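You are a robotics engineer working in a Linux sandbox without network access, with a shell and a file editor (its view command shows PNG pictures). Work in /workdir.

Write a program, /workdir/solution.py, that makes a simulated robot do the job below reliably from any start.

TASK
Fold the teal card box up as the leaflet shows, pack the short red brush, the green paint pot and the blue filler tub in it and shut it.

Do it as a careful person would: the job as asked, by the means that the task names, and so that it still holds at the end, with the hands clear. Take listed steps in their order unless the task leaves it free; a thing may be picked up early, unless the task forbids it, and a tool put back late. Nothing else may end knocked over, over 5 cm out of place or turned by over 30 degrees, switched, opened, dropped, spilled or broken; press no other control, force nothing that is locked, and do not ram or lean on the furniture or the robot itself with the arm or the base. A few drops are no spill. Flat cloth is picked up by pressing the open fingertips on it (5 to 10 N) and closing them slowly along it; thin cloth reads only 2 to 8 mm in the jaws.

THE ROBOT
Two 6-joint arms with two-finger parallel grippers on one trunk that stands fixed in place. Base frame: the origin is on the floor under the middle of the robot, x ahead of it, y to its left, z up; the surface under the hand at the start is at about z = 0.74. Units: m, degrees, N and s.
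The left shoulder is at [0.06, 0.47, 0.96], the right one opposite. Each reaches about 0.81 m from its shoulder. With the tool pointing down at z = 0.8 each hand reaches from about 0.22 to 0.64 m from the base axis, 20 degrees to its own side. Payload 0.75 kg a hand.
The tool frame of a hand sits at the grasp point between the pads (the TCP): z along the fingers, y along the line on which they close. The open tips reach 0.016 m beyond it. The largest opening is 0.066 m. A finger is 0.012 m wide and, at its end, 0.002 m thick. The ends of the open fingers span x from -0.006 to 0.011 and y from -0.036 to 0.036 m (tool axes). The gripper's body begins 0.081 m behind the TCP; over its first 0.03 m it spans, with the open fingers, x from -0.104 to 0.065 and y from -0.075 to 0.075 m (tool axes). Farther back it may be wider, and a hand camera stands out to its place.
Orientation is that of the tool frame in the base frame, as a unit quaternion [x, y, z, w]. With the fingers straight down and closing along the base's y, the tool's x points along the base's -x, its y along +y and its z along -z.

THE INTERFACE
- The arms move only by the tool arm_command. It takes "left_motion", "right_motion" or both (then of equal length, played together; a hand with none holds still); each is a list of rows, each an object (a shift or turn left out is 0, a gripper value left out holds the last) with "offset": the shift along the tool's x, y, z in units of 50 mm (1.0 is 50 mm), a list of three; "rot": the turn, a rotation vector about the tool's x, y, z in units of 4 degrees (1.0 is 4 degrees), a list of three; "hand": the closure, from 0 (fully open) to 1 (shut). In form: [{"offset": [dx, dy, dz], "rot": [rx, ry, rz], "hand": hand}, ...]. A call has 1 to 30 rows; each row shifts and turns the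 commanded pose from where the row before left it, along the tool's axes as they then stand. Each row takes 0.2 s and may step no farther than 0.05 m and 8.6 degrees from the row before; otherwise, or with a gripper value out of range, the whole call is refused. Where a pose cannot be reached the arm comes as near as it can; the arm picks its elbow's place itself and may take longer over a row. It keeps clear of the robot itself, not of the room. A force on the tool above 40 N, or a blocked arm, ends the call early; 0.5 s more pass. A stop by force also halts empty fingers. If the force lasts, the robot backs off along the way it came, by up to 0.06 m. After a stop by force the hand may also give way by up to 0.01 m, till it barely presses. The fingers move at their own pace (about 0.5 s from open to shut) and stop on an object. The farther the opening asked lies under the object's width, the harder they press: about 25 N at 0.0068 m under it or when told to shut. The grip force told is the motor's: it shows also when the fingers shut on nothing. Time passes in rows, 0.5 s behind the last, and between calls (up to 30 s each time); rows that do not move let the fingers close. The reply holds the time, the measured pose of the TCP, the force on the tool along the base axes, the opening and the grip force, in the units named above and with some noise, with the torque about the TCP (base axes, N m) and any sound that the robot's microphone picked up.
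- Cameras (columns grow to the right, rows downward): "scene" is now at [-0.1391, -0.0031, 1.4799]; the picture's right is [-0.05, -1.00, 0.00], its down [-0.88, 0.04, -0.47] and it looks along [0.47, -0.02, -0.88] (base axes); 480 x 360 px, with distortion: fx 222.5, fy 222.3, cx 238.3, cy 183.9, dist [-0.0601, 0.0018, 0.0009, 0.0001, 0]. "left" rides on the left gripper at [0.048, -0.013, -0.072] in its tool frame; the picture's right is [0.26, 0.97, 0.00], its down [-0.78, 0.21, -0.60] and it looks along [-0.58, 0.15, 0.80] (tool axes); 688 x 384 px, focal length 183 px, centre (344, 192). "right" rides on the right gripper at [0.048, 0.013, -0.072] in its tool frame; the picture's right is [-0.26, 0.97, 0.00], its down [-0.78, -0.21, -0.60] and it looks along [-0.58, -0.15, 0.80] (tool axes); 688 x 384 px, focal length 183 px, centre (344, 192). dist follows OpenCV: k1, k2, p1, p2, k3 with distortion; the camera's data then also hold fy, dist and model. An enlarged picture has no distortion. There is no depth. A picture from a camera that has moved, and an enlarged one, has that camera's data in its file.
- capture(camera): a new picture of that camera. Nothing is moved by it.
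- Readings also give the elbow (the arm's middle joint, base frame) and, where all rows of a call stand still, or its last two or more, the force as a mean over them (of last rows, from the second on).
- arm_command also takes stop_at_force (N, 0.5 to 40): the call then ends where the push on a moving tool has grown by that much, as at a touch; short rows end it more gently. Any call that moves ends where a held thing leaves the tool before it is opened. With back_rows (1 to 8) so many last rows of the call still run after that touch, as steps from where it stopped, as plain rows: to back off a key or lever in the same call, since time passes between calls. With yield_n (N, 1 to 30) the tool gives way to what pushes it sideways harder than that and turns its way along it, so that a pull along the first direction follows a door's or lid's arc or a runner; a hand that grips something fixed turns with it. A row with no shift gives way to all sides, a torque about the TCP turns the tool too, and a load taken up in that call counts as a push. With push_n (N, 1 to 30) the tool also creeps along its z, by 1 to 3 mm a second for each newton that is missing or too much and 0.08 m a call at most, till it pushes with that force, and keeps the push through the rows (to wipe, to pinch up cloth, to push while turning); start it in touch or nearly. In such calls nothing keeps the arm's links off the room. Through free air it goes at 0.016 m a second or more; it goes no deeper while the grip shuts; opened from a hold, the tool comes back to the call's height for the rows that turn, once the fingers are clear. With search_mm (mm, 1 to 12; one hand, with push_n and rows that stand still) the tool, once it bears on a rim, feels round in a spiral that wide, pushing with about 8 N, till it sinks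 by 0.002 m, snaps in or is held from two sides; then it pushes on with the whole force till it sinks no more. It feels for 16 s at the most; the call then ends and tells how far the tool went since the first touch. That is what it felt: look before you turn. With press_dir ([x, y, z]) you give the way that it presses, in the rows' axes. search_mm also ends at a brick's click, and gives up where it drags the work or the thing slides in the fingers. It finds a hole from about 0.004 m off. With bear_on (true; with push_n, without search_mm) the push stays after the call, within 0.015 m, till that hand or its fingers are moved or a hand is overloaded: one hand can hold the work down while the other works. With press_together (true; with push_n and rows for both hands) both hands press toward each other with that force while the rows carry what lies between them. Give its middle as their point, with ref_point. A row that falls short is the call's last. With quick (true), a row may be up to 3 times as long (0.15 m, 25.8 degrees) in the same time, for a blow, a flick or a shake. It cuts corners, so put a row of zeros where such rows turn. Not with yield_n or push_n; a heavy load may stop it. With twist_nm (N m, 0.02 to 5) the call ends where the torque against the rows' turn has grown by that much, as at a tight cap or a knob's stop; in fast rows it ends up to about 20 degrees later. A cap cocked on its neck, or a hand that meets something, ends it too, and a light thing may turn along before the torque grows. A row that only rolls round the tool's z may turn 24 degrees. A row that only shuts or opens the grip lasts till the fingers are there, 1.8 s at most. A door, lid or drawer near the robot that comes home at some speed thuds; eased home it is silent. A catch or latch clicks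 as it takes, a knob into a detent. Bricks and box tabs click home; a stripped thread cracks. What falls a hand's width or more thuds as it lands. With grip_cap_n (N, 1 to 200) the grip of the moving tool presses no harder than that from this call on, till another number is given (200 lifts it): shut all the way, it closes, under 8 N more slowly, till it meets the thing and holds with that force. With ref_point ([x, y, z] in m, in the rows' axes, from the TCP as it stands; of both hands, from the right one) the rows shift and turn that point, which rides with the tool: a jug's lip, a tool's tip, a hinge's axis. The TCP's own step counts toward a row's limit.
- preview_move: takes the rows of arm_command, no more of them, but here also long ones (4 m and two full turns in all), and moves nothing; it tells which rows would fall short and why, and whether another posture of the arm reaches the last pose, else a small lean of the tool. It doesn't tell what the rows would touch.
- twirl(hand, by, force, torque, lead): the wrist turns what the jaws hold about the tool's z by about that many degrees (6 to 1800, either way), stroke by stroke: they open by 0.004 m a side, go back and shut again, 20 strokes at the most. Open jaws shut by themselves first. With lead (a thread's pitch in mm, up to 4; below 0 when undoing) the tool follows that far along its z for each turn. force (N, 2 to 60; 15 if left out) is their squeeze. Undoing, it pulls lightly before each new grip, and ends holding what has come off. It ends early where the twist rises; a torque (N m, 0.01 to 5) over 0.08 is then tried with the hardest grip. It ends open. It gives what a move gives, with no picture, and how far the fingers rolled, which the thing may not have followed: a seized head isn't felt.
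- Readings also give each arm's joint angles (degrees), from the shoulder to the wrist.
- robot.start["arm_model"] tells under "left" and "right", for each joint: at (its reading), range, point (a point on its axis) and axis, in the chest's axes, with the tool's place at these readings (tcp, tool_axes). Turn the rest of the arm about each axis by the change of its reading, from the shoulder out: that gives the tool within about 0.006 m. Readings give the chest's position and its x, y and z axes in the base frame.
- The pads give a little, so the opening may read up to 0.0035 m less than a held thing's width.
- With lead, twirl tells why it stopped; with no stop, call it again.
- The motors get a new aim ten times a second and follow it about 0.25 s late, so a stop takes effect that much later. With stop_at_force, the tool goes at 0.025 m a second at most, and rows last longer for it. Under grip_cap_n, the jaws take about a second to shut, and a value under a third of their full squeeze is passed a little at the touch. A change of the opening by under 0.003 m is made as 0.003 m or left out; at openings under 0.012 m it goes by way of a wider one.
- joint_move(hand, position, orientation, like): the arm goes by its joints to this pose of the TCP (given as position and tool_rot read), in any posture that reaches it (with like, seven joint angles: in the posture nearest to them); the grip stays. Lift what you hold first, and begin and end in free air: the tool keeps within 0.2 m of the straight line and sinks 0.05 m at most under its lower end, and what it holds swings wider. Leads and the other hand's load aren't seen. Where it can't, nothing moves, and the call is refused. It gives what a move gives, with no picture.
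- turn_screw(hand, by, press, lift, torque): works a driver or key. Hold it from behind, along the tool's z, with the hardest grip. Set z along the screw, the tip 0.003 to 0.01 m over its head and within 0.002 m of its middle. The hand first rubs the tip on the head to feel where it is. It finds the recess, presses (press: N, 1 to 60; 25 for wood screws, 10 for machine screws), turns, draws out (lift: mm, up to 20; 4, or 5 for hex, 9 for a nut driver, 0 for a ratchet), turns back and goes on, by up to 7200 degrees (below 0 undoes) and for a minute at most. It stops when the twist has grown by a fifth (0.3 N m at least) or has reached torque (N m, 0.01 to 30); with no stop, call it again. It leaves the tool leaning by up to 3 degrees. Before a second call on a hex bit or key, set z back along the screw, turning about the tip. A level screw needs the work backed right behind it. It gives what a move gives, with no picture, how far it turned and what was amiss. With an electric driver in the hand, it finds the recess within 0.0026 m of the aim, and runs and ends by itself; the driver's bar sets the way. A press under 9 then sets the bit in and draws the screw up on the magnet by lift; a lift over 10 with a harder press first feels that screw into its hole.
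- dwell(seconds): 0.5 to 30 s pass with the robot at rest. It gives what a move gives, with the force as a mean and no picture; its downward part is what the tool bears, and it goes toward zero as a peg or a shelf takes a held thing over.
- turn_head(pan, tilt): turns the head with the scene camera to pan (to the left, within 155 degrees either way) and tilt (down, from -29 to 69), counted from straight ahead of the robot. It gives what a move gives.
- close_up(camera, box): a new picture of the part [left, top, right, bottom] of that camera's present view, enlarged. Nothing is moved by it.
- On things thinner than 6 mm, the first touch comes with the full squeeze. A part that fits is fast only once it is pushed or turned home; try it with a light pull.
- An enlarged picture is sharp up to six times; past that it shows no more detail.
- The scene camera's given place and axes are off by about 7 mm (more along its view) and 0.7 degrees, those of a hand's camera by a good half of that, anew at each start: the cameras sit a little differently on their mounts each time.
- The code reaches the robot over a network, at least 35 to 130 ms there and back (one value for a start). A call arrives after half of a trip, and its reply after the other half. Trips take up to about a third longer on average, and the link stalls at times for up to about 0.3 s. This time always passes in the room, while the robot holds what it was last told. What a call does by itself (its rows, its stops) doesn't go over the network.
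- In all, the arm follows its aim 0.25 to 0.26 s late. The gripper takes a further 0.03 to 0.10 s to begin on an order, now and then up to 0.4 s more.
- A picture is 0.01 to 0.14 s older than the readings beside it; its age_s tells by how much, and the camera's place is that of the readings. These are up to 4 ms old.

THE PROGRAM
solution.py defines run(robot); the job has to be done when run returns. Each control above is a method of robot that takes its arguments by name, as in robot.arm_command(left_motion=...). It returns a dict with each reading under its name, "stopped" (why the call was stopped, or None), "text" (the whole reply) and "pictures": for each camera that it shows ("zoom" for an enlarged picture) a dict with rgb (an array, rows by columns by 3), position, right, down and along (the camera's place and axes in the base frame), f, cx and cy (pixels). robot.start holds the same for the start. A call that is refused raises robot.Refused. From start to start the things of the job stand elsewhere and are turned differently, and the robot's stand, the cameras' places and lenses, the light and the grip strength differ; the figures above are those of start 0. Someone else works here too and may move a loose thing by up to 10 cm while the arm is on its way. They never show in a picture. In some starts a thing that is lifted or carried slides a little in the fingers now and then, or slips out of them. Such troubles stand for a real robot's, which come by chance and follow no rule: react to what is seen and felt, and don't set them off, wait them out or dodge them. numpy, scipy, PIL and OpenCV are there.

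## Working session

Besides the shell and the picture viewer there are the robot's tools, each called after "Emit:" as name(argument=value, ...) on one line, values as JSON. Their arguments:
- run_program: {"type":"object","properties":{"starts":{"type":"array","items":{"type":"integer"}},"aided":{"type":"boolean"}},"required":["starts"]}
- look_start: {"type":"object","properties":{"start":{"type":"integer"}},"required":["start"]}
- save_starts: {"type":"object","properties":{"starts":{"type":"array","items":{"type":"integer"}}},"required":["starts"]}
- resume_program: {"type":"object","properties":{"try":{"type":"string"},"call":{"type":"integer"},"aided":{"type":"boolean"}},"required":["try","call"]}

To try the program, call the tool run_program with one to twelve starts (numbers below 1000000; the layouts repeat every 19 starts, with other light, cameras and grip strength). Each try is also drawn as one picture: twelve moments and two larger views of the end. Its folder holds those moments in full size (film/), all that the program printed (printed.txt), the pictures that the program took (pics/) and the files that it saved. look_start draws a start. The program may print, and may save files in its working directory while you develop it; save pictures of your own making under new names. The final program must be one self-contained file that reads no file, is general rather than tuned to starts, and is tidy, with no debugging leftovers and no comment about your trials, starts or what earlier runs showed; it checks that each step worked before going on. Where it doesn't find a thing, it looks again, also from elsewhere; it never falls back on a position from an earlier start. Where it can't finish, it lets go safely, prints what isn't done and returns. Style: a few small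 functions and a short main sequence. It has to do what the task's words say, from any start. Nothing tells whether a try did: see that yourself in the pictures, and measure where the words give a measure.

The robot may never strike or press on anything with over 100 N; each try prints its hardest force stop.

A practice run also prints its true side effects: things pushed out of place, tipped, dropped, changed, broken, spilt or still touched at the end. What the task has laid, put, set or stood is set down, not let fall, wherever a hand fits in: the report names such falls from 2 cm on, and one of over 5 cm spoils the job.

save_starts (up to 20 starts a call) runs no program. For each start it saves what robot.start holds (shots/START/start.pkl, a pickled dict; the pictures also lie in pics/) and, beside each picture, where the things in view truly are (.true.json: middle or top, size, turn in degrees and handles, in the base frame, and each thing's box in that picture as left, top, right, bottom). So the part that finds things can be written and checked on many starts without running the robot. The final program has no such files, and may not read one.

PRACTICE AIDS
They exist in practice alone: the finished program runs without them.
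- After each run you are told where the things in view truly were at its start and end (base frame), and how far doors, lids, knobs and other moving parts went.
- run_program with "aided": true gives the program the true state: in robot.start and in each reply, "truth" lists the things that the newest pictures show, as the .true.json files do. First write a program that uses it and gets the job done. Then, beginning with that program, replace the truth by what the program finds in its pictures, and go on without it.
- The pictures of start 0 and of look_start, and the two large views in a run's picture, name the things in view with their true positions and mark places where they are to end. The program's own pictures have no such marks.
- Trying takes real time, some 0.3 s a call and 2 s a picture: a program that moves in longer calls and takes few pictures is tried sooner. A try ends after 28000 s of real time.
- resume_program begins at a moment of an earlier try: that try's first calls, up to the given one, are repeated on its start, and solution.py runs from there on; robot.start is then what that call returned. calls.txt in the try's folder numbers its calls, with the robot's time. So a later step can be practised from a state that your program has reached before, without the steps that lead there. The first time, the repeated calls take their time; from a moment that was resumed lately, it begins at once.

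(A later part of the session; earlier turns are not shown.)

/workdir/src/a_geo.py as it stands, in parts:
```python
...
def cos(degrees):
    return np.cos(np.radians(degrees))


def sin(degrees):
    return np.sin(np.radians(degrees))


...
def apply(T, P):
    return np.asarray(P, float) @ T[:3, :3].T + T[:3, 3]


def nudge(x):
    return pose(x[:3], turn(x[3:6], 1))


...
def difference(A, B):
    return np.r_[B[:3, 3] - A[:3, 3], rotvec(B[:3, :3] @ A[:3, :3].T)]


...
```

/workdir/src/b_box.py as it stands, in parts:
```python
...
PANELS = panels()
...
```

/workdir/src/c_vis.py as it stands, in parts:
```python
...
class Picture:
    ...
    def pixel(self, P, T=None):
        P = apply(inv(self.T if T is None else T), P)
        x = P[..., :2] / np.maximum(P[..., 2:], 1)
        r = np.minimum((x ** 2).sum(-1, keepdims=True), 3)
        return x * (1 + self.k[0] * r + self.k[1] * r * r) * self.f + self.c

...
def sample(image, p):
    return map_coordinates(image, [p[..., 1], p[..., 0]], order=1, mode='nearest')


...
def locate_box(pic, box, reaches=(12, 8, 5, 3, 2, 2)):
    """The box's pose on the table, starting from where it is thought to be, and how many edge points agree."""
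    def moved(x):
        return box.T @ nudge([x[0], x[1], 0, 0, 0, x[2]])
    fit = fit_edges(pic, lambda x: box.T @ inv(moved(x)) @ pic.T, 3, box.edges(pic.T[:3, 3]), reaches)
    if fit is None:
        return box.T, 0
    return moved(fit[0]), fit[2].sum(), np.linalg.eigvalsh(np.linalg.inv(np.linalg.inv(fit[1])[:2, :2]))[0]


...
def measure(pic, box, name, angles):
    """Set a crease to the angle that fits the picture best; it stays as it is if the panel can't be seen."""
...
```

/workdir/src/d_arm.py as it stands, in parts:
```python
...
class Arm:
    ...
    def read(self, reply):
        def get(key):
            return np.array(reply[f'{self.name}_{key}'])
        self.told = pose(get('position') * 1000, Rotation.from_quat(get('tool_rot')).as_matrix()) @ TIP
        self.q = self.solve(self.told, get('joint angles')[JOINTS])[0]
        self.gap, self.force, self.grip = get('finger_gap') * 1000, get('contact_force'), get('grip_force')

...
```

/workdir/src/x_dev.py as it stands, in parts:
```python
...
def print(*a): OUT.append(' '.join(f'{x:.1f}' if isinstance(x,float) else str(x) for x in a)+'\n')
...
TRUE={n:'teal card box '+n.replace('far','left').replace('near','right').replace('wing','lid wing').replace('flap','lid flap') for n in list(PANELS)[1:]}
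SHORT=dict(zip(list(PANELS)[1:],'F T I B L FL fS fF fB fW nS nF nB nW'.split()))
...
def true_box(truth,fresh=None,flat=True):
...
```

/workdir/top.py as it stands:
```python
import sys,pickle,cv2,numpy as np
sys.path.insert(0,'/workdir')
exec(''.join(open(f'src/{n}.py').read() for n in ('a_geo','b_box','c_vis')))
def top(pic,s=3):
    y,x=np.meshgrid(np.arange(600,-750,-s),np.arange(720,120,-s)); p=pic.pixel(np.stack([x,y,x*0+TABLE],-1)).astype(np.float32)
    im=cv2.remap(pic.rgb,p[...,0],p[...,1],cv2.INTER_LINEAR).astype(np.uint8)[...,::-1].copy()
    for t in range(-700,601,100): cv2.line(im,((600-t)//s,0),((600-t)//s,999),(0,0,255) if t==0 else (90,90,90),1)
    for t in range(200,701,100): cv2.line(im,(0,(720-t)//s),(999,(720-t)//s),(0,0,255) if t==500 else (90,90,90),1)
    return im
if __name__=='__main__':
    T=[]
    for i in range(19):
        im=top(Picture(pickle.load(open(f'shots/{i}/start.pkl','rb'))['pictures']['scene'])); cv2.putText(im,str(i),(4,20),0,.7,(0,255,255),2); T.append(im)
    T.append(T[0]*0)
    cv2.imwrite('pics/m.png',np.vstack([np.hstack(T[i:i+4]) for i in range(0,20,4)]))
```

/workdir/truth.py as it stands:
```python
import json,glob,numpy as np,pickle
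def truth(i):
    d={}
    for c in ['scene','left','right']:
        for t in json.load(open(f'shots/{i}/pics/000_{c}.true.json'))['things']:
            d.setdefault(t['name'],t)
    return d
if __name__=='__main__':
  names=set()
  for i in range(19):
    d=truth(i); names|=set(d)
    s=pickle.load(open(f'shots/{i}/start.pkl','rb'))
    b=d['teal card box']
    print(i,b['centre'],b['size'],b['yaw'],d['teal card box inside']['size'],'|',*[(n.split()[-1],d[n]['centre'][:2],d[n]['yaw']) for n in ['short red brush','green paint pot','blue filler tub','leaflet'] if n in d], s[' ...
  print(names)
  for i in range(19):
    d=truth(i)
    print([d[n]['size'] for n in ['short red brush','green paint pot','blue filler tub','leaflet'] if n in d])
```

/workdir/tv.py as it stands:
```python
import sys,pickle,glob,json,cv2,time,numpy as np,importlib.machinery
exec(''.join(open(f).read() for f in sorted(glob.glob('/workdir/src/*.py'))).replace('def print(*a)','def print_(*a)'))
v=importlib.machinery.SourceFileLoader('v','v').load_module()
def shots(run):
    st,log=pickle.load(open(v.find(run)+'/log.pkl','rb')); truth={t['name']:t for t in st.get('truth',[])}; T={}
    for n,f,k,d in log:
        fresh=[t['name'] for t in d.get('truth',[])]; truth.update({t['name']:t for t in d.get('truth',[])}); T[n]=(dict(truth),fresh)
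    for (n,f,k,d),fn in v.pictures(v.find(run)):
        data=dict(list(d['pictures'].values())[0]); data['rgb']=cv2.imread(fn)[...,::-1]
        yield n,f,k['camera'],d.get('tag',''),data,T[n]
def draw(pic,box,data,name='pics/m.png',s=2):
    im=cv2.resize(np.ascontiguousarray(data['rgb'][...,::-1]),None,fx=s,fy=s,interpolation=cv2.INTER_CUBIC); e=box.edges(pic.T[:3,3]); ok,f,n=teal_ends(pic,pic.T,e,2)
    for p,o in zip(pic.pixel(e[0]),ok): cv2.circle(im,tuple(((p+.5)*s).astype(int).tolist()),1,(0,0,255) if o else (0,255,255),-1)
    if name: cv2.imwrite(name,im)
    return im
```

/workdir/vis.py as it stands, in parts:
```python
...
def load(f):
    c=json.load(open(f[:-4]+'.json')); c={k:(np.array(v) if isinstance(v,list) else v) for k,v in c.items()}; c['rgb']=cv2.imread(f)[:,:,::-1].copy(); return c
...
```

```bash
cd /workdir && python3 top.py && cp pics/m.png pics/top19.png && python3 truth.py | head -20 | cut -c1-330
```

```text
0 [0.324, -0.05, 0.741] [0.173, 0.173, 0.003] -160.0 [0.146, 0.136] | ('brush', [0.38, 0.311], -38.0) ('pot', [0.413, 0.16], 0.0) ('tub', [0.491, 0.271], 42.0) ('leaflet', [0.644, 0.089], -90.0) [-2.6, 62.2] [-0.0002, 0.0001, 0.96]
1 [0.436, -0.287, 0.741] [0.173, 0.173, 0.003] 176.0 [0.146, 0.136] | ('brush', [0.428, 0.09], -137.0) ('pot', [0.549, -0.044], 83.0) ('tub', [0.458, -0.015], -176.0) [-2.9, 39.3] [0.0, 0.0002, 0.9599]
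2 [0.371, -0.213, 0.741] [0.173, 0.173, 0.003] -176.0 [0.146, 0.136] | ('brush', [0.313, 0.047], -13.0) ('pot', [0.49, -0.018], 178.0) ('tub', [0.442, 0.051], -75.0) ('leaflet', [0.651, 0.003], -98.0) [7.6, 55.2] [-0.0001, -0.0001, 0.96]
3 [0.482, -0.206, 0.741] [0.173, 0.173, 0.003] 152.0 [0.146, 0.136] | ('brush', [0.455, 0.165], 23.0) ('pot', [0.558, 0.084], 127.0) ('tub', [0.55, 0.297], -21.0) [9.6, 59.0] [-0.0, -0.0, 0.9599]
4 [0.339, -0.049, 0.741] [0.173, 0.173, 0.003] 148.0 [0.146, 0.136] | ('brush', [0.298, 0.301], -28.0) ('pot', [0.284, 0.169], 60.0) ('tub', [0.436, 0.267], -103.0) [8.5, 54.6] [-0.0003, 0.0002, 0.96]
5 [0.285, -0.249, 0.741] [0.173, 0.173, 0.003] 161.0 [0.146, 0.136] | ('brush', [0.331, 0.039], 95.0) ('pot', [0.342, 0.218], 57.0) ('tub', [0.415, 0.049], 125.0) ('leaflet', [0.606, -0.036], -91.0) [6.5, 58.0] [-0.0001, -0.0001, 0.9601]
6 [0.381, -0.209, 0.741] [0.173, 0.173, 0.003] -172.0 [0.146, 0.136] | ('brush', [0.418, 0.025], -34.0) ('pot', [0.315, 0.193], 33.0) ('tub', [0.469, 0.218], -37.0) [6.6, 56.1] [-0.0001, -0.0003, 0.96]
7 [0.323, -0.21, 0.741] [0.173, 0.173, 0.003] -164.0 [0.146, 0.136] | ('brush', [0.359, 0.228], 42.0) ('pot', [0.399, 0.072], 161.0) ('tub', [0.319, 0.057], -85.0) [4.6, 67.5] [0.0, -0.0001, 0.9602]
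8 [0.401, -0.11, 0.741] [0.173, 0.173, 0.003] 158.0 [0.146, 0.136] | ('brush', [0.446, 0.276], 110.0) ('pot', [0.55, 0.143], -6.0) ('tub', [0.322, 0.141], 46.0) [7.4, 55.1] [0.0, 0.0, 0.9601]
9 [0.323, -0.25, 0.741] [0.173, 0.173, 0.003] 159.0 [0.146, 0.136] | ('brush', [0.339, 0.183], -23.0) ('pot', [0.348, 0.07], -71.0) ('tub', [0.343, -0.007], -70.0) ('leaflet', [0.592, -0.037], -91.0) [3.9, 55.9] [-0.0, -0.0, 0.9599]
10 [0.355, -0.221, 0.741] [0.173, 0.173, 0.003] -177.0 [0.146, 0.136] | ('brush', [0.45, 0.161], 87.0) ('pot', [0.294, 0.062], 168.0) ('tub', [0.485, 0.038], -136.0) [8.3, 57.0] [-0.0, 0.0001, 0.96]
11 [0.326, -0.176, 0.741] [0.173, 0.173, 0.003] -176.0 [0.146, 0.136] | ('brush', [0.307, 0.168], -147.0) ('pot', [0.398, 0.083], 74.0) ('tub', [0.35, 0.255], -4.0) ('leaflet', [0.621, 0.101], -85.0) [10.6, 58.3] [-0.0, -0.0001, 0.9601]
12 [0.364, -0.127, 0.741] [0.173, 0.173, 0.003] 154.0 [0.146, 0.136] | ('brush', [0.439, 0.121], -178.0) ('pot', [0.318, 0.134], 29.0) ('tub', [0.498, 0.192], -92.0) [-13.5, 59.4] [-0.0002, -0.0, 0.9601]
13 [0.373, -0.129, 0.741] [0.173, 0.173, 0.003] 176.0 [0.146, 0.136] | ('brush', [0.351, 0.24], -40.0) ('pot', [0.451, 0.106], -49.0) ('tub', [0.454, 0.214], 169.0) ('leaflet', [0.628, 0.066], -84.0) [22.4, 54.7] [-0.0, 0.0, 0.96]
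14 [0.42, -0.146, 0.741] [0.173, 0.173, 0.003] 179.0 [0.146, 0.136] | ('brush', [0.347, 0.243], 152.0) ('pot', [0.54, 0.153], 14.0) ('tub', [0.32, 0.125], -90.0) [-10.9, 61.8] [0.0001, 0.0, 0.9601]
15 [0.304, -0.222, 0.741] [0.173, 0.173, 0.003] -180.0 [0.146, 0.136] | ('brush', [0.445, 0.223], -140.0) ('pot', [0.389, 0.054], -138.0) ('tub', [0.291, 0.141], -22.0) ('leaflet', [0.626, -0.48], 90.0) [-5.1, 53.8] [0.0, -0.0, 0.96]
16 [0.342, -0.238, 0.741] [0.173, 0.173, 0.003] 147.0 [0.146, 0.136] | ('brush', [0.292, 0.065], 132.0) ('pot', [0.444, 0.054], 99.0) ('tub', [0.436, 0.201], -65.0) ('leaflet', [0.644, 0.006], -85.0) [-0.1, 51.4] [-0.0002, 0.0001, 0.9599]
17 [0.345, -0.006, 0.741] [0.173, 0.173, 0.003] 164.0 [0.146, 0.136] | ('brush', [0.398, 0.197], -150.0) ('pot', [0.378, 0.315], 104.0) ('tub', [0.299, 0.372], -104.0) ('leaflet', [0.592, 0.241], -86.0) [14.1, 55.4] [0.0001, 0.0001, 0.9601]
18 [0.347, -0.2, 0.741] [0.173, 0.173, 0.003] -166.0 [0.146, 0.136] | ('brush', [0.348, 0.285], -93.0) ('pot', [0.447, 0.266], 2.0) ('tub', [0.388, 0.102], 6.0) ('leaflet', [0.633, 0.082], -88.0) [-2.3, 56.6] [0.0001, -0.0, 0.9601]
{'teal card box left back ear', 'leaflet', 'teal card box right side', 'teal card box right front ear', 'teal card box right back ear', 'teal card box left lid wing', 'teal card box left front ear', 'teal card box wall top', 'teal card box', 'teal card box left side', 'teal card box front wall', 'teal card box inside', 'teal car
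```

View /workdir/pics/top19.png

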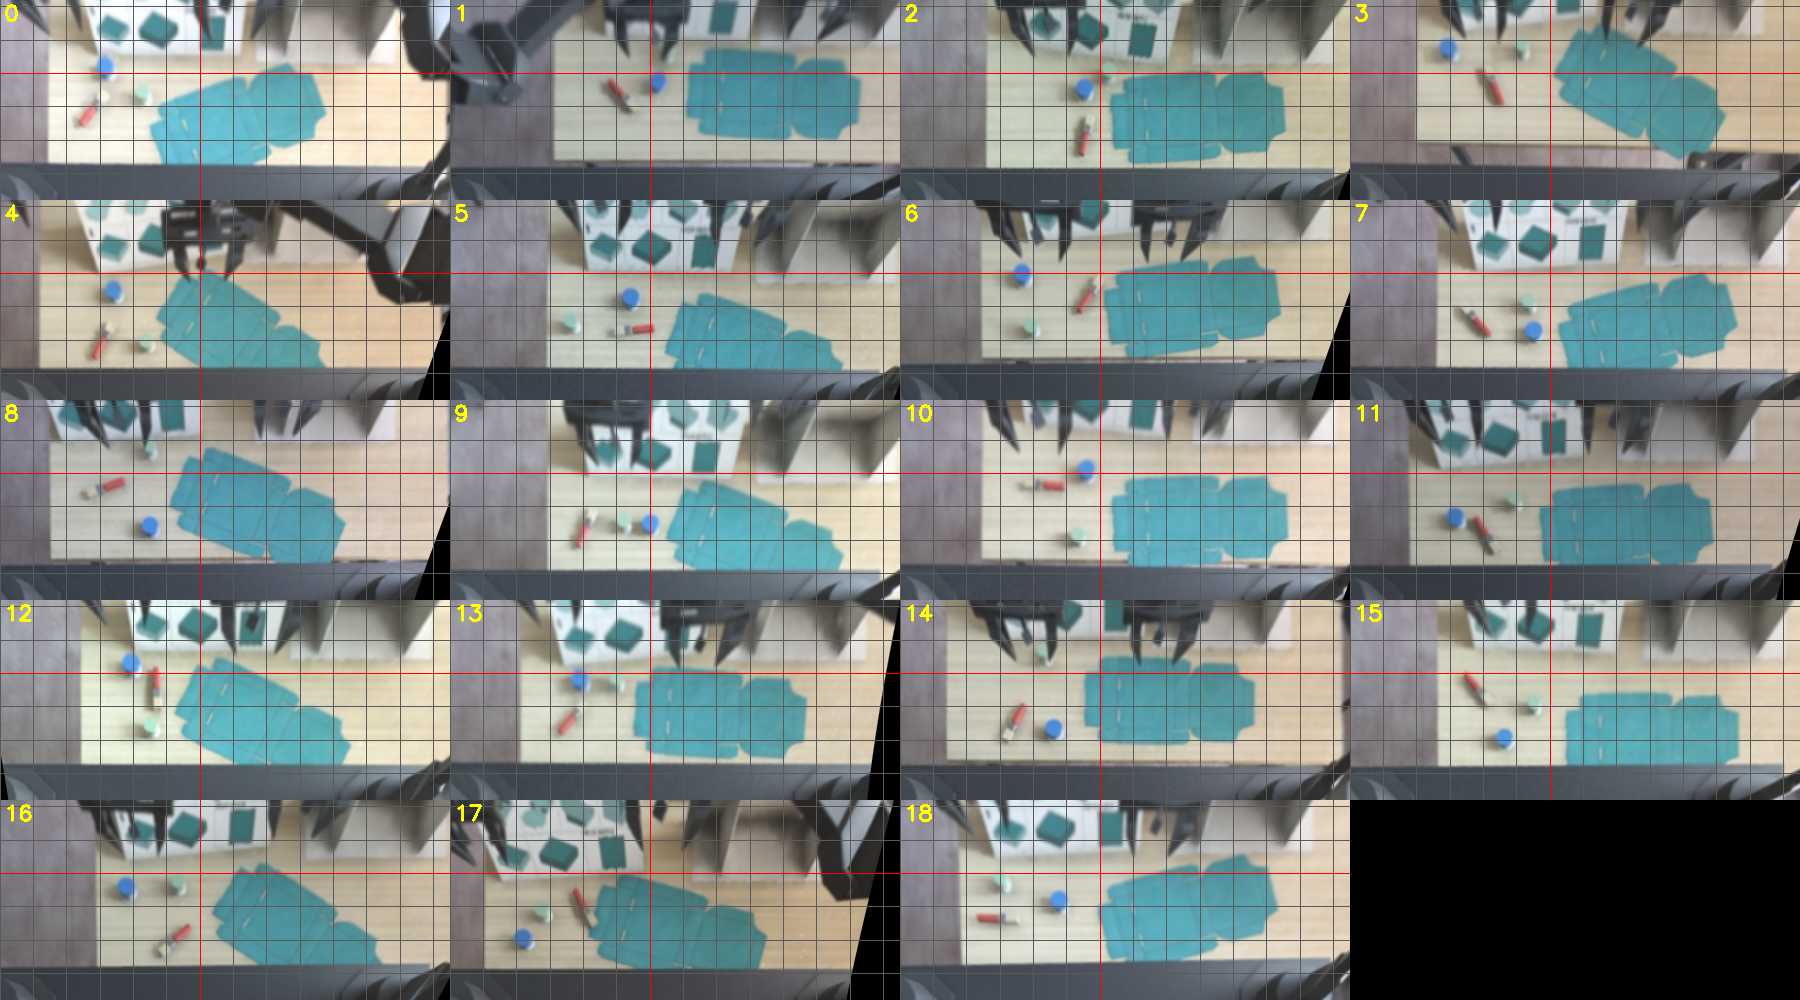

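```bash
cd /workdir && python3 - <<'E'
import re
s=open('src/c_vis.py').read()
s=s.replace("""    if fit is None:
        return box.T, 0
""","""    if fit is None:
        return box.T, 0, 0
""")
open('src/c_vis.py','w').write(s)
E
cat > ev1.py <<'E'
exec(open('tv.py').read())
C=pickle.load(open('C0.pkl','rb')); rng=np.random.default_rng(0)
for run in sys.argv[1:]:
  for n,f,cam,tag,data,(truth,fresh) in shots(run):
    if cam!='scene' or f!='close_up': continue
    try: b=true_box(truth,fresh)
    except Exception as e: print(n,tag,'x'); continue
    pic=Picture(data,C); T0=b.T; out=[]; t=time.time()
    for k in range(3):
        b.T=T0@nudge([*rng.uniform(-8,8,2),0,0,0,rng.uniform(-3,3)])
        T,h,info=locate_box(pic,b); out.append(f'{difference(T0,T)[[0,1,5]]} {h} {info:.0f}')
    b.T=T0
    print(run,n,tag,int(data['f']),'|',' | '.join(out),f'{(time.time()-t)/3:.2f}s')
E
python3 ev1.py 024 029 033 039 043
```

```text
024 69 broken 1055 | [ 0.1 -1.7 -0.1] 201 61 | [ 0.1 -1.7 -0.1] 201 61 | [ 0.1 -1.7 -0.1] 201 61 0.05s
024 74 top 1055 | [-0.4 -1.8 -0. ] 151 58 | [-0.4 -1.8 -0. ] 151 60 | [-0.4 -1.8 -0. ] 151 57 0.05s
024 93 broken 1053 | [-0.1 -1.6 -0.2] 235 79 | [-0.1 -1.6 -0.2] 235 79 | [-0.1 -1.6 -0.2] 235 79 0.05s
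024 98 top 1053 | [-0.6 -1.5 -0.2] 180 50 | [-0.6 -1.5 -0.3] 179 50 | [-0.6 -1.5 -0.2] 180 50 0.04s
024 115 ear 1055 | [-0.4 -1.5 -0.3] 231 69 | [-0.4 -1.5 -0.3] 232 69 | [-0.4 -1.5 -0.3] 232 68 0.05s
029 115 ear 1055 | [-0.5 -1.6 -0.3] 229 67 | [-0.5 -1.6 -0.3] 229 67 | [-0.5 -1.6 -0.3] 228 67 0.05s
029 122 ear 1055 | [-0.4 -1.6 -0.3] 186 43 | [-0.4 -1.6 -0.3] 186 43 | [-0.4 -1.7 -0.3] 187 44 0.05s
029 132 tipped 749 | [10.5  2.2 -3.2] 125 18 | [ 7.7  2.4 -2.3] 112 8 | [ 7.7  2.4 -2.4] 114 8 0.04s
029 135 under 749 | [-0.  -1.6 -0.4] 173 28 | [-0.  -1.6 -0.4] 174 29 | [-0.  -1.6 -0.4] 174 29 0.04s
029 142 stand 654 | [-1.   0.2  0. ] 209 18 | [-1.  -0.4  0. ] 208 16 | [-1.   0.2  0. ] 209 18 0.04s
029 148 upright 1055 | [-0.3  0.2 -0.1] 207 86 | [-0.3  0.3 -0.1] 215 93 | [-0.3  0.3 -0.1] 214 93 0.04s
029 150 roll 1055 | [-0.2  1.6 -0. ] 184 83 | [-0.2  1.6 -0. ] 186 84 | [-0.2  1.6 -0. ] 183 82 0.04s
029 152 roll 1055 | [-0.   6.6 -0.2] 127 56 | [-0.2 -0.1 -0.3] 133 52 | [-0.2 -0.1 -0.3] 134 52 0.04s
029 154 roll 1055 | [-0.1  0.3 -0.2] 112 37 | [-0.2  0.3 -0.2] 112 37 | [-0.1  0.3 -0.2] 112 37 0.04s
033 148 upright 1055 | [-0.3  0.3 -0.1] 225 97 | [-0.3  0.3 -0.1] 222 97 | [-0.3  0.3 -0.1] 224 97 0.05s
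033 158 sq 1055 | [1.5 9.8 1.5] 71 27 | [-0.3 -0.2 -0.2] 101 21 | [1.4 9.8 1.5] 70 28 0.04s
033 165 ear 1055 | [-0.2  8.3  0.1] 96 27 | [-0.3  0.  -0. ] 127 34 | [-0.3  0.  -0. ] 127 34 0.04s
033 172 ear 1055 | [-0.1 -0.6 -0.4] 127 20 | [-0.2 -0.5 -0.4] 128 20 | [-0.2 -0.6 -0.4] 128 20 0.04s
033 180 ears 1052 | [ 0.1  0.4 -0. ] 214 93 | [ 0.1  0.4 -0. ] 215 93 | [ 0.1  0.4 -0. ] 203 89 0.04s
039 193 top 1053 | [ 0.9  0.1 -0.5] 179 66 | [ 0.8  0.2 -0.4] 180 54 | [ 0.8  0.2 -0.4] 180 54 0.04s
039 211 top 1052 | [-0.1  0.1 -0.1] 231 83 | [-0.1  0.2 -0.1] 217 84 | [-0.5  8.6 -0.1] 185 73 0.04s
039 217 wings 1051 | [ 0. -0. -0.] 264 35 | [-0.  0.  0.] 264 35 | [-0.  0.  0.] 264 35 0.04s
039 229 top 1052 | [ 0.1  0.4 -0.1] 234 89 | [ 0.1  0.4 -0.1] 233 89 | [ 0.1  0.4 -0.1] 232 90 0.04s
039 235 flap 1052 | [ 0.1 -0.2  0. ] 202 32 | [ 2.1 -2.4 -2.5] 78 20 | [ 0.1 -0.2  0. ] 202 32 0.04s
039 241 tipped 748 | [ 6.   1.7 -1. ] 121 13 | [ 6.1  1.7 -1.1] 121 13 | [ 6.1  1.7 -1.1] 121 13 0.04s
039 244 under 748 | [-0.1 -0.3 -0.1] 196 26 | [-0.1 -0.3 -0.1] 195 25 | [-0.1 -0.3 -0.1] 195 25 0.04s
039 248 stand 654 | [ 1.5 -2.4 -0.5] 173 28 | [ 1.5 -2.4 -0.5] 172 28 | [ 1.5 -2.4 -0.5] 172 21 0.03s
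039 275 packed 653 | [ 0.3 -0.7 -0.1] 340 39 | [ 0.3 -0.7 -0.1] 340 39 | [ 0.3 -0.7 -0.1] 340 39 0.04s
039 286 beside 654 | [ 1.5 -0.6  0. ] 171 21 | [ 1.5 -0.7  0.1] 170 21 | [ 1.5 -0.6  0. ] 173 21 0.03s
039 288 squeezed 654 | [ 0.4 -0.7  0.1] 146 14 | [ 0.4 -0.7  0.1] 140 14 | [ 0.4 -0.7  0.1] 142 14 0.03s
039 291 in 654 | [ 0.6 -1.2  0.2] 214 11 | [ 0.3 -1.5  0.4] 162 11 | [ 0.4 -1.5  0.4] 162 11 0.03s
039 302 later 877 | [ 0.1 -1.5 -0. ] 216 47 | [ 0.1 -1.5  0. ] 212 46 | [ 0.1 -1.5  0. ] 212 45 0.03s
039 304 later 877 | [ 0.2 -1.5  0. ] 209 43 | [ 0.1 -1.5 -0. ] 210 43 | [ 0.1 -1.5 -0. ] 209 43 0.03s
039 306 later 877 | [ 0.1 -1.5  0. ] 214 46 | [ 0.1 -1.5  0. ] 212 44 | [ 0.1 -1.5  0. ] 209 45 0.03s
039 307 end 877 | [ 0.1 -1.5  0.1] 212 44 | [ 0.1 -1.5  0. ] 211 42 | [ 0.1 -1.5  0. ] 214 44 0.03s
043 288 beside 655 | [ 1.9 -1.   0.2] 128 16 | [ 1.7 -0.9  0.2] 129 15 | [ 1.8 -1.   0.1] 128 15 0.03s
043 290 squeezed 655 | [ 1.9 -1.  -0. ] 184 18 | [ 1.9 -1.   0. ] 173 19 | [ 1.3 -0.9  0. ] 207 17 0.03s
043 293 in 655 | [ 0.9 -1.1  0.4] 145 17 | [ 0.8 -1.2  0.4] 144 17 | [ 0.9 -1.1  0.4] 144 17 0.03s
043 302 later 878 | [-0.1 -1.8 -0. ] 207 71 | [-0.1 -1.8 -0. ] 207 71 | [-0.6 11.3 -0.1] 176 51 0.03s
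043 304 later 878 | [-0.1 -1.7 -0.1] 207 70 | [-0.1 -1.8 -0.1] 207 69 | [-0.1 -1.8 -0.1] 207 69 0.03s
043 305 end 878 | [-0.1 -1.7 -0.1] 209 67 | [-0.1 -1.7 -0.1] 207 67 | [-0.1 -1.7 -0.1] 208 67 0.03s
```

```bash
cd /workdir && cat > ev2.py <<'E'
exec(open('tv.py').read())
C=pickle.load(open('C0.pkl','rb')); rng=np.random.default_rng(0)
for run in sys.argv[1:]:
  for n,f,cam,tag,data,(truth,fresh) in shots(run):
    if cam!='scene' or f!='close_up' or tag in('tipped',): continue
    b=true_box(truth,fresh)
    pic=Picture(data,C); b.T=locate_box(pic,b)[0]; out=[]; t=time.time()
    for name in list(PANELS)[1:]:
        if TRUE[name] not in fresh: continue
        a=b.angle[name]; sc=measure(pic,b,name,np.arange(-40 if 'ear' in name.split()[-1] else -4,150,2.)); m=b.angle[name]; b.angle[name]=a
        if abs(m-a)>5 or abs(a)>3: out.append(f'{SHORT[name]} {a:.0f}{m-a:+.0f}({sc:.0f})'+('!!' if abs(m-a)>6 else ''))
    print(run,n,tag,'|',' '.join(out),f'{(time.time()-t):.1f}s')
E
python3 ev2.py 024 029 033 039 043
```

```text
024 69 broken | fS 28-4(31) fB 0-6(20)!! nS 0+62(25)!! 1.8s
024 74 top | fS 146-2(19) fF -24+0(13) fB -24-4(7) nS 0+64(27)!! 1.8s
024 93 broken | B 0+134(19)!! fS 90+0(26) fF -41+0(4) fB -42+0(2) nS 10-0(97) 1.8s
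024 98 top | fS 90+0(38) fF -41+0(3) fB -42+2(6) nS 149-5(68) nF -35-3(10) nB -35-3(11) 1.9s
024 115 ear | fS 89+1(23) fF 149+0(3) fB -41+0(3) nS 90-0(105) nF -40-0(41) nB -40-0(13) 1.9s
029 115 ear | fS 90+2(16) fF 148+0(2) fB -41+0(4) nS 90-0(102) nF -40-0(42) nB -40-0(13) 1.9s
029 122 ear | fS 88+0(17) fF 88+0(0) fB -41+0(3) nS 90-0(65) nF 151-153(14)!! nB -40-0(8) 1.9s
029 135 under | F 4+0(70) fS 88+0(30) fF 88+38(13)!! fB -41+0(0) nS 90-2(23) nF 89-87(9)!! nB -40+174(6)!! 1.8s
029 142 stand | F 85+5(32) T 7+87(21)!! I 6+98(11)!! fS 88+0(29) fF 89+9(8)!! fB -41+0(4) nS 90+0(47) nF 89+0(4) nB -40+0(5) 1.9s
029 148 upright | F 88+0(56) T 4+114(55)!! I 3+135(41)!! fS 88+0(37) fF 89+0(6) fB -41+0(3) nS 90+0(66) nF 90+0(14) nB -40-0(8) 1.9s
029 150 roll | F 91-1(61) T 31+1(64) I 13-1(64) B 0+88(17)!! L -0+102(7)!! fS 88+0(24) fF 90+0(1) fB -41+0(4) nS 90+0(61) nF 90+44(8)!! nB -40+2(8) 1.9s
029 152 roll | F 90-0(49) T 79-65(57)!! I 12+102(34)!! B 0+142(28)!! L -0+144(7)!! fS 89+1(17) fF 90-6(7) fB -41+0(4) nS 90+0(62) nF 90+58(8)!! nB -40-0(7) 1.9s
029 154 roll | F 90-0(45) T 98-22(37)!! I 26+70(25)!! B 0+88(15)!! L -0+148(10)!! fS 90-0(12) fF 90+0(5) fB -41+0(4) nS 90+0(57) nF 90+56(7)!! nB -40-0(6) 1.9s
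033 148 upright | F 88+0(68) T 4+110(56)!! I 3+143(42)!! fS 88+0(38) fF 89+7(9)!! fB -41+0(3) nS 90+0(66) nF 90+2(12) nB -40-0(10) 2.0s
033 158 sq | F 90+0(21) T 80+14(41)!! I 101+13(21)!! B 0+88(14)!! L -0+148(17)!! fS 90+0(10) fF 90+0(1) fB -41+0(4) nS 90+0(59) nF 90+0(5) nB -40-0(8) 1.9s
033 165 ear | F 90+0(21) T 80+14(42)!! I 101+13(20)!! fS 90+0(5) fF 90+0(1) fB 150+0(5) nS 90+0(61) nF 90+0(6) nB -40-0(10) 1.9s
033 172 ear | F 90+0(16) T 80+14(27)!! I 101+13(17)!! fS 90+0(28) fF 90+0(1) fB 88+0(0) nS 90+0(46) nF 90+0(4) nB 152-150(20)!! 1.9s
033 180 ears | F 90+0(49) T 80+24(77)!! I 99+23(40)!! fS 90+0(34) fF 90+0(6) fB 88+0(6) nS 90+0(59) nF 90+0(6) nB 90-90(16)!! 1.9s
039 193 top | T 80-64(93)!! I 99+23(43)!! fS 90+20(7)!! fB 88-44(10)!! fW 102+0(0) nS 90+0(67) nB 90-90(16)!! 1.9s
039 211 top | T 80-78(108)!! I 99+21(43)!! L 0+38(16)!! fS 90+0(49) fB 88-50(7)!! fW 59+0(2) nS 90+0(63) nB 90-90(16)!! nW 82+0(8) 1.8s
039 217 wings | T 80+0(0) I 99+0(0) fS 90+0(14) fB 88+0(4) fW 59-5(35) nS 90+26(40)!! nB 90-90(16)!! nW 47-1(55) 1.8s
039 229 top | T 80-78(112)!! I 99+21(41)!! B -0+138(61)!! L 0+100(21)!! FL 170+0(0) fS 90+0(43) fB 88+0(4) fW 59+0(4) nS 90+0(71) nB 90-90(16)!! nW 47-1(16) 1.7s
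039 235 flap | T 80+0(0) I 99+0(0) FL 103+23(6)!! fS 90+0(19) fB 88-46(10)!! fW 59-3(42) nS 90+0(39) nB 90-90(16)!! nW 47-1(55) 1.6s
039 244 under | F 90-12(25)!! T 80-70(53)!! I 100+16(25)!! FL 103+0(0) fS 90+0(26) fB 88+0(3) fW 59-45(30)!! nS 90+0(59) nW 47-1(20) 1.7s
039 248 stand | F 90-2(20) T 81+17(19)!! I 100+16(12)!! B 90+0(105) L 11-1(51) FL 103-1(65) fS 90+46(9)!! fB 90+0(1) fW 59-59(9)!! nS 90-2(98) nW 47-3(38) 1.6s
039 275 packed | F 89+1(64) T 81-71(118)!! I 98+18(43)!! B 40-0(206) FL 103-1(98) fB 88+0(1) fW 59+3(45) nB 90+0(2) nW 47+1(29) 1.6s
039 286 beside | T 81+17(33)!! I 98+18(10)!! B 91-1(98) L 36-0(80) FL 103+3(33) fS 90+0(4) fB 90-10(13)!! fW 59+87(29)!! nS 90-8(70)!! nB 90+0(6) nW 47+0(0) 1.7s
039 288 squeezed | T 81-79(20)!! I 98-4(6) B 90+0(82) L 38-2(85) FL 103+3(41) fS 90+0(6) fB 90+0(6) fW 114+34(8)!! nS 90+0(42) nB 90-8(11)!! nW 49-47(9)!! 1.6s
039 291 in | F 89-1(33) T 81-81(48)!! I 98+22(16)!! L 66-0(114) FL 103-15(26)!! fS 90-66(6)!! fB 100-16(14)!! fW 88-40(30)!! nS 88-14(21)!! nB 100-14(11)!! nW 18+12(11)!! 1.6s
039 302 later | F 89-1(46) T 81-31(64)!! I 98+24(30)!! B 86+0(149) L 82-0(147) FL 102-26(29)!! fS 90-42(12)!! fB 89-9(10)!! fW 88-38(53)!! nS 89+5(17) nW -5+5(42) 1.6s
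039 304 later | F 89-1(44) T 81-31(64)!! I 98+24(31)!! B 86+0(149) L 82-0(146) FL 102-26(30)!! fS 90-42(12)!! fB 89-9(9)!! fW 88-38(53)!! nS 89-7(17)!! nW -5+5(43) 1.5s
039 306 later | F 89-1(47) T 81-31(64)!! I 98+24(31)!! B 86+0(150) L 82-0(147) FL 102-26(29)!! fS 90-42(12)!! fB 89-9(10)!! fW 88-38(53)!! nS 89-3(17) nW -5+5(42) 1.5s
039 307 end | F 89-1(48) T 81-29(63)!! I 98+24(30)!! B 86+0(150) L 82-0(148) FL 102-26(28)!! fS 90-42(12)!! fB 89-9(10)!! fW 88-38(53)!! nS 89-3(17) nW -5+5(43) 1.6s
043 288 beside | F 89+1(34) T 81+15(66)!! I 98+16(14)!! B 91-1(41) L 36-28(76)!! FL 103+0(4) fS 90+0(0) fB 90+0(3) fW 59-37(7)!! nS 90-2(66) nW 47-1(8) 1.6s
043 290 squeezed | T 81+17(77)!! I 98+18(24)!! B 90-0(64) L 36-32(80)!! FL 103+5(8) fS 90+0(0) fB 90-10(11)!! fW 116+0(0) nS 90-2(110) nB 90-12(8)!! nW 114+20(7)!! 1.5s
043 293 in | F 89+1(19) T 81+17(28)!! I 98+16(14)!! B 90-0(64) L 63+1(76) FL 103+11(8)!! fS 90+0(2) fB 90+0(6) fW 88+60(30)!! nS 90-2(55) nW 88+10(16)!! 1.6s
043 302 later | F 89-1(64) T 81-73(74)!! I 98+18(50)!! B 90-0(175) L 92-2(116) FL 102-42(46)!! fS 90+0(53) fB 90-8(7)!! fW 88+60(7)!! nS 90+0(64) nW 88+60(38)!! 1.6s
043 304 later | F 89-1(64) T 81-73(75)!! I 98+18(50)!! B 90-0(174) L 92-2(116) FL 102-42(46)!! fS 90+0(53) fB 90-8(7)!! fW 88+60(7)!! nS 90+0(63) nW 88+60(38)!! 1.6s
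043 305 end | F 89-1(64) T 81-73(77)!! I 98+18(50)!! B 90-0(174) L 92-2(116) FL 102-42(46)!! fS 90+0(54) fB 90-8(7)!! fW 88+60(7)!! nS 90+0(61) nW 88+60(39)!! 1.6s
```

```bash
cd /workdir && python3 - <<'E'
exec(open('tv.py').read())
T=[]
for run,ns in (('024',(69,93,115)),('029',(122,135,148)),('033',(158,172,180)),('039',(217,275,288))):
    for n,f,cam,tag,data,_ in shots(run):
        if n in ns:
            i=np.ascontiguousarray(data['rgb'][...,::-1]); cv2.putText(i,f'{run} {n} {tag}',(4,16),0,.5,(0,255,255),1); T.append(i)
cv2.imwrite('pics/m.png',np.vstack([np.hstack(T[i:i+3]) for i in range(0,12,3)]))
E
```

```text
(no output)
```

View /workdir/pics/m.png

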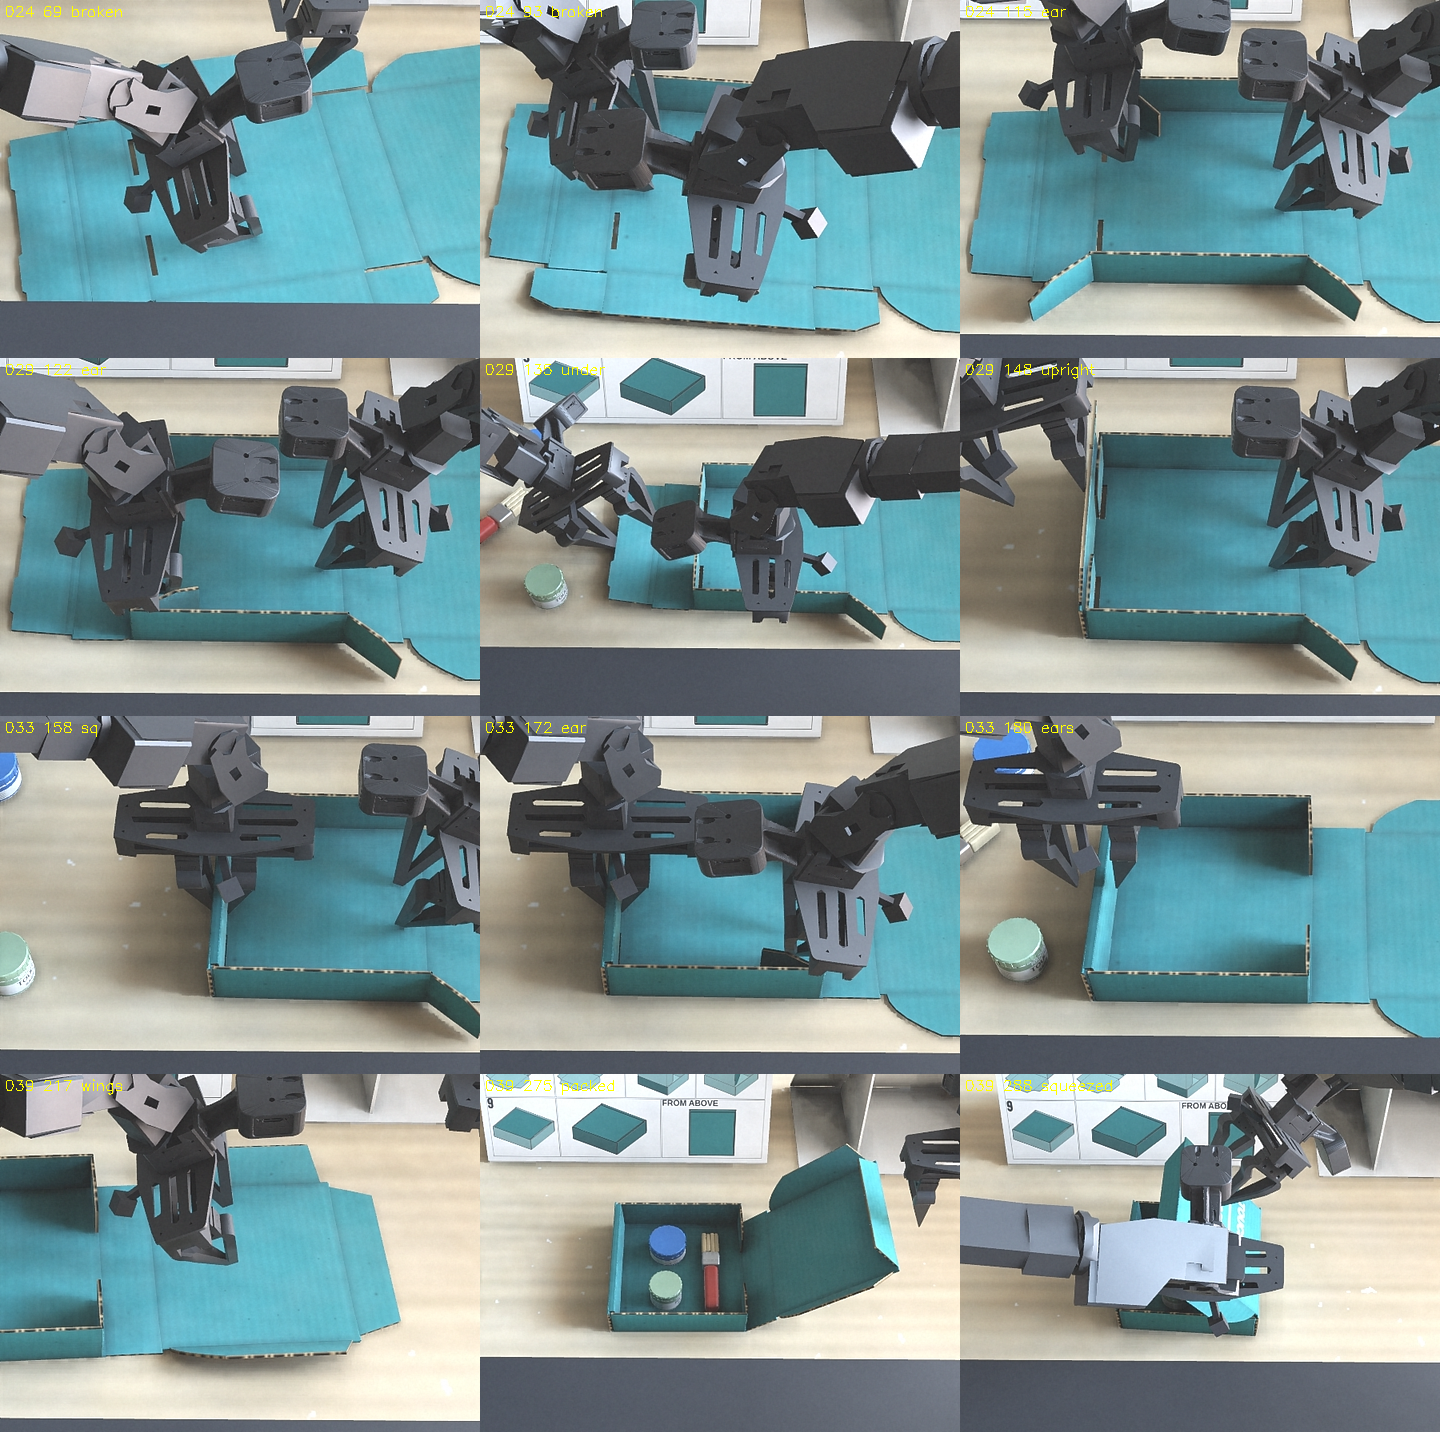

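Emit:
save_starts(starts=[19,20,21,22,23,24,25,26,27,28,29,30,31,32,33,34,35,36,37,38])

```text
shots/19: start.pkl, pics/000_scene.true.json, pics/000_right.true.json, pics/000_left.true.json
shots/20: start.pkl, pics/000_scene.true.json, pics/000_right.true.json, pics/000_left.true.json
shots/21: start.pkl, pics/000_scene.true.json, pics/000_right.true.json, pics/000_left.true.json
shots/22: start.pkl, pics/000_scene.true.json, pics/000_right.true.json, pics/000_left.true.json
shots/23: start.pkl, pics/000_scene.true.json, pics/000_right.true.json, pics/000_left.true.json
shots/24: start.pkl, pics/000_scene.true.json, pics/000_right.true.json, pics/000_left.true.json
shots/25: start.pkl, pics/000_scene.true.json, pics/000_right.true.json, pics/000_left.true.json
shots/26: start.pkl, pics/000_scene.true.json, pics/000_right.true.json, pics/000_left.true.json
shots/27: start.pkl, pics/000_scene.true.json, pics/000_right.true.json, pics/000_left.true.json
shots/28: start.pkl, pics/000_scene.true.json, pics/000_right.true.json, pics/000_left.true.json
shots/29: start.pkl, pics/000_scene.true.json, pics/000_right.true.json, pics/000_left.true.json
shots/30: start.pkl, pics/000_scene.true.json, pics/000_right.true.json, pics/000_left.true.json
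shots/31: start.pkl, pics/000_scene.true.json, pics/000_right.true.json, pics/000_left.true.json
shots/32: start.pkl, pics/000_scene.true.json, pics/000_right.true.json, pics/000_left.true.json
shots/33: start.pkl, pics/000_scene.true.json, pics/000_right.true.json, pics/000_left.true.json
shots/34: start.pkl, pics/000_scene.true.json, pics/000_right.true.json, pics/000_left.true.json
shots/35: start.pkl, pics/000_scene.true.json, pics/000_right.true.json, pics/000_left.true.json
shots/36: start.pkl, pics/000_scene.true.json, pics/000_right.true.json, pics/000_left.true.json
shots/37: start.pkl, pics/000_scene.true.json, pics/000_right.true.json, pics/000_left.true.json
shots/38: start.pkl, pics/000_scene.true.json, pics/000_right.true.json, pics/000_left.true.json
```

Emit:
save_starts(starts=[39,40,41,42,43,44,45,46,47,48,49,50,51,52,53,54,55,56,57,58])

```text
shots/39: start.pkl, pics/000_scene.true.json, pics/000_right.true.json, pics/000_left.true.json
shots/40: start.pkl, pics/000_scene.true.json, pics/000_right.true.json, pics/000_left.true.json
shots/41: start.pkl, pics/000_scene.true.json, pics/000_right.true.json, pics/000_left.true.json
shots/42: start.pkl, pics/000_scene.true.json, pics/000_right.true.json, pics/000_left.true.json
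shots/43: start.pkl, pics/000_scene.true.json, pics/000_right.true.json, pics/000_left.true.json
shots/44: start.pkl, pics/000_scene.true.json, pics/000_right.true.json, pics/000_left.true.json
shots/45: start.pkl, pics/000_scene.true.json, pics/000_right.true.json, pics/000_left.true.json
shots/46: start.pkl, pics/000_scene.true.json, pics/000_right.true.json, pics/000_left.true.json
shots/47: start.pkl, pics/000_scene.true.json, pics/000_right.true.json, pics/000_left.true.json
shots/48: start.pkl, pics/000_scene.true.json, pics/000_right.true.json, pics/000_left.true.json
shots/49: start.pkl, pics/000_scene.true.json, pics/000_right.true.json, pics/000_left.true.json
shots/50: start.pkl, pics/000_scene.true.json, pics/000_right.true.json, pics/000_left.true.json
shots/51: start.pkl, pics/000_scene.true.json, pics/000_right.true.json, pics/000_left.true.json
shots/52: start.pkl, pics/000_scene.true.json, pics/000_right.true.json, pics/000_left.true.json
shots/53: start.pkl, pics/000_scene.true.json, pics/000_right.true.json, pics/000_left.true.json
shots/54: start.pkl, pics/000_scene.true.json, pics/000_right.true.json, pics/000_left.true.json
shots/55: start.pkl, pics/000_scene.true.json, pics/000_right.true.json, pics/000_left.true.json
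shots/56: start.pkl, pics/000_scene.true.json, pics/000_right.true.json, pics/000_left.true.json
shots/57: start.pkl, pics/000_scene.true.json, pics/000_right.true.json, pics/000_left.true.json
shots/58: start.pkl, pics/000_scene.true.json, pics/000_right.true.json, pics/000_left.true.json
```

```bash
cd /workdir && cat > ev3.py <<'E'
exec(open('tv.py').read())
from truth import truth
rows=[];T=[]
for i in range(59):
    st=pickle.load(open(f'shots/{i}/start.pkl','rb')); tr=truth(i); pic=Picture(st['pictures']['scene'])
    B=true_box(tr)
    def col(P): 
        p=pic.pixel(np.array(P,float)); return np.array([sample(pic.rgb[...,c],p[None])[0] for c in range(3)])
    o=[]
    tab=np.median([col(apply(B.T,(u,v,0))) for u in(-60,0,60) for v in (200,215,230)],0)
    for n,h in(('green paint pot',34),('blue filler tub',28)):
        o.append(col([*np.array(tr[n]['centre'][:2])*1000,740+h]))
    t=tr['short red brush']; c=np.array(t['centre'][:2])*1000; d=np.array([cos(t['yaw']),sin(t['yaw'])])
    o+= [col([*(c+s*d),755]) for s in(-30,30)]
    o.append(col(apply(B.T,(0,0,3))))
    if i%2==0: print(i,tab.astype(int),*[x.astype(int) for x in o],np.array(tr['green paint pot']['centre'][:2]),t['size'])
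    im=cv2.resize(st['pictures']['scene']['rgb'][...,::-1],(240,180),interpolation=cv2.INTER_AREA); T.append(im)
T.append(T[0]*0)
cv2.imwrite('pics/m.png',np.vstack([np.hstack(T[i:i+8]) for i in range(0,56,8)]))
E
python3 ev3.py
```

```text
0 [238 236 222] [190 232 218] [ 96 168 254] [234 146 148] [219 220 211] [101 194 213] [0.4 0.2] [0.119, 0.024, 0.017]
2 [189 193 177] [149 188 168] [ 72 130 203] [154  89  85] [179 186 167] [ 77 156 164] [ 0.5 -0. ] [0.119, 0.024, 0.017]
4 [213 201 176] [177 202 179] [ 91 144 201] [159 132 111] [143 133 118] [ 92 164 170] [0.3 0.2] [0.119, 0.024, 0.017]
6 [191 192 178] [149 190 176] [ 71 132 205] [191 138 134] [191 194 186] [ 78 157 169] [0.3 0.2] [0.119, 0.024, 0.017]
8 [187 186 177] [145 183 174] [ 74 139 221] [178  92  95] [155 157 153] [ 78 156 178] [0.6 0.1] [0.119, 0.024, 0.017]
10 [222 220 205] [175 213 200] [ 85 150 227] [173  92  89] [138 140 134] [ 94 177 193] [0.3 0.1] [0.119, 0.024, 0.017]
12 [212 220 195] [185 237 212] [ 86 158 240] [233 151 143] [231 239 213] [ 90 184 194] [0.3 0.1] [0.119, 0.024, 0.017]
14 [199 195 179] [136 162 149] [ 79 142 220] [217 134 132] [165 165 159] [ 82 156 168] [0.5 0.2] [0.119, 0.024, 0.017]
16 [180 177 160] [144 180 162] [ 70 126 195] [193 123 118] [158 162 154] [ 75 149 159] [0.4 0.1] [0.119, 0.024, 0.017]
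18 [213 212 198] [217 242 236] [119 171 234] [147  85  83] [173 175 157] [ 87 174 189] [0.4 0.3] [0.119, 0.024, 0.017]
20 [211 207 188] [176 198 181] [ 95 154 219] [218 187 174] [211 204 189] [ 94 173 182] [ 0.5 -0. ] [0.119, 0.024, 0.017]
22 [167 193 192] [232 242 238] [226 245 250] [240 197 188] [225 186 182] [ 94 184 202] [0.6 0.1] [0.119, 0.024, 0.017]
24 [194 195 178] [149 187 170] [ 72 122 184] [161 139 126] [155 155 134] [ 79 161 173] [0.3 0.2] [0.119, 0.024, 0.017]
26 [200 209 193] [156 203 185] [ 78 147 224] [153  87  84] [197 204 184] [ 85 169 183] [0.4 0.1] [0.119, 0.024, 0.017]
28 [177 175 157] [150 183 166] [ 73 127 196] [182  93  92] [118 112 112] [ 76 147 156] [0.3 0.1] [0.119, 0.024, 0.017]
30 [218 215 198] [179 213 194] [ 80 145 226] [211 204 187] [196 197 180] [ 91 175 186] [0.4 0.1] [0.119, 0.024, 0.017]
32 [219 222 201] [169 215 193] [ 83 153 234] [210 115 114] [172 180 168] [ 87 174 186] [0.5 0.1] [0.119, 0.024, 0.017]
34 [195 198 183] [161 200 185] [ 74 139 214] [175  96  93] [190 193 171] [ 78 159 170] [0.4 0.1] [0.119, 0.024, 0.017]
36 [190 182 160] [153 182 161] [ 74 123 188] [155  79  73] [191 181 155] [ 77 149 157] [0.4 0.3] [0.119, 0.024, 0.017]
38 [182 183 178] [139 177 170] [ 66 122 204] [172  93  98] [149 153 154] [ 74 148 170] [0.4 0.2] [0.119, 0.024, 0.017]
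40 [179 172 154] [131 158 139] [ 65 111 174] [177  90  88] [192 184 161] [ 73 138 146] [ 0.5 -0. ] [0.119, 0.024, 0.017]
42 [214 213 198] [179 222 207] [ 82 149 232] [221 137 138] [180 186 182] [ 90 177 194] [0.3 0.2] [0.119, 0.024, 0.017]
44 [173 179 170] [135 177 167] [ 65 120 193] [131  93  88] [114 122 123] [ 71 141 156] [0.3 0.2] [0.119, 0.024, 0.017]
46 [180 176 156] [142 173 155] [ 72 131 201] [174  88  84] [182 180 163] [ 73 143 150] [0.6 0.1] [0.119, 0.024, 0.017]
48 [226 225 208] [181 224 207] [ 87 153 234] [186  94  92] [139 142 136] [ 93 178 191] [0.3 0.1] [0.119, 0.024, 0.017]
50 [188 203 197] [157 207 201] [ 78 137 211] [115 112 106] [107 113 107] [ 81 169 192] [0.3 0.1] [0.119, 0.024, 0.017]
52 [201 196 178] [148 165 152] [ 76 136 211] [148 130 115] [127 122 108] [ 79 148 159] [0.5 0.2] [0.119, 0.024, 0.017]
54 [167 174 169] [143 181 174] [ 66 129 207] [180 108 113] [130 143 154] [ 70 145 164] [0.4 0.1] [0.119, 0.024, 0.017]
56 [224 226 214] [179 222 212] [ 87 159 244] [179  98  99] [217 222 205] [ 95 180 200] [0.4 0.3] [0.119, 0.024, 0.017]
58 [216 205 184] [174 204 182] [ 87 152 222] [199 110 104] [205 201 188] [ 92 171 180] [ 0.5 -0. ] [0.119, 0.024, 0.017]
```

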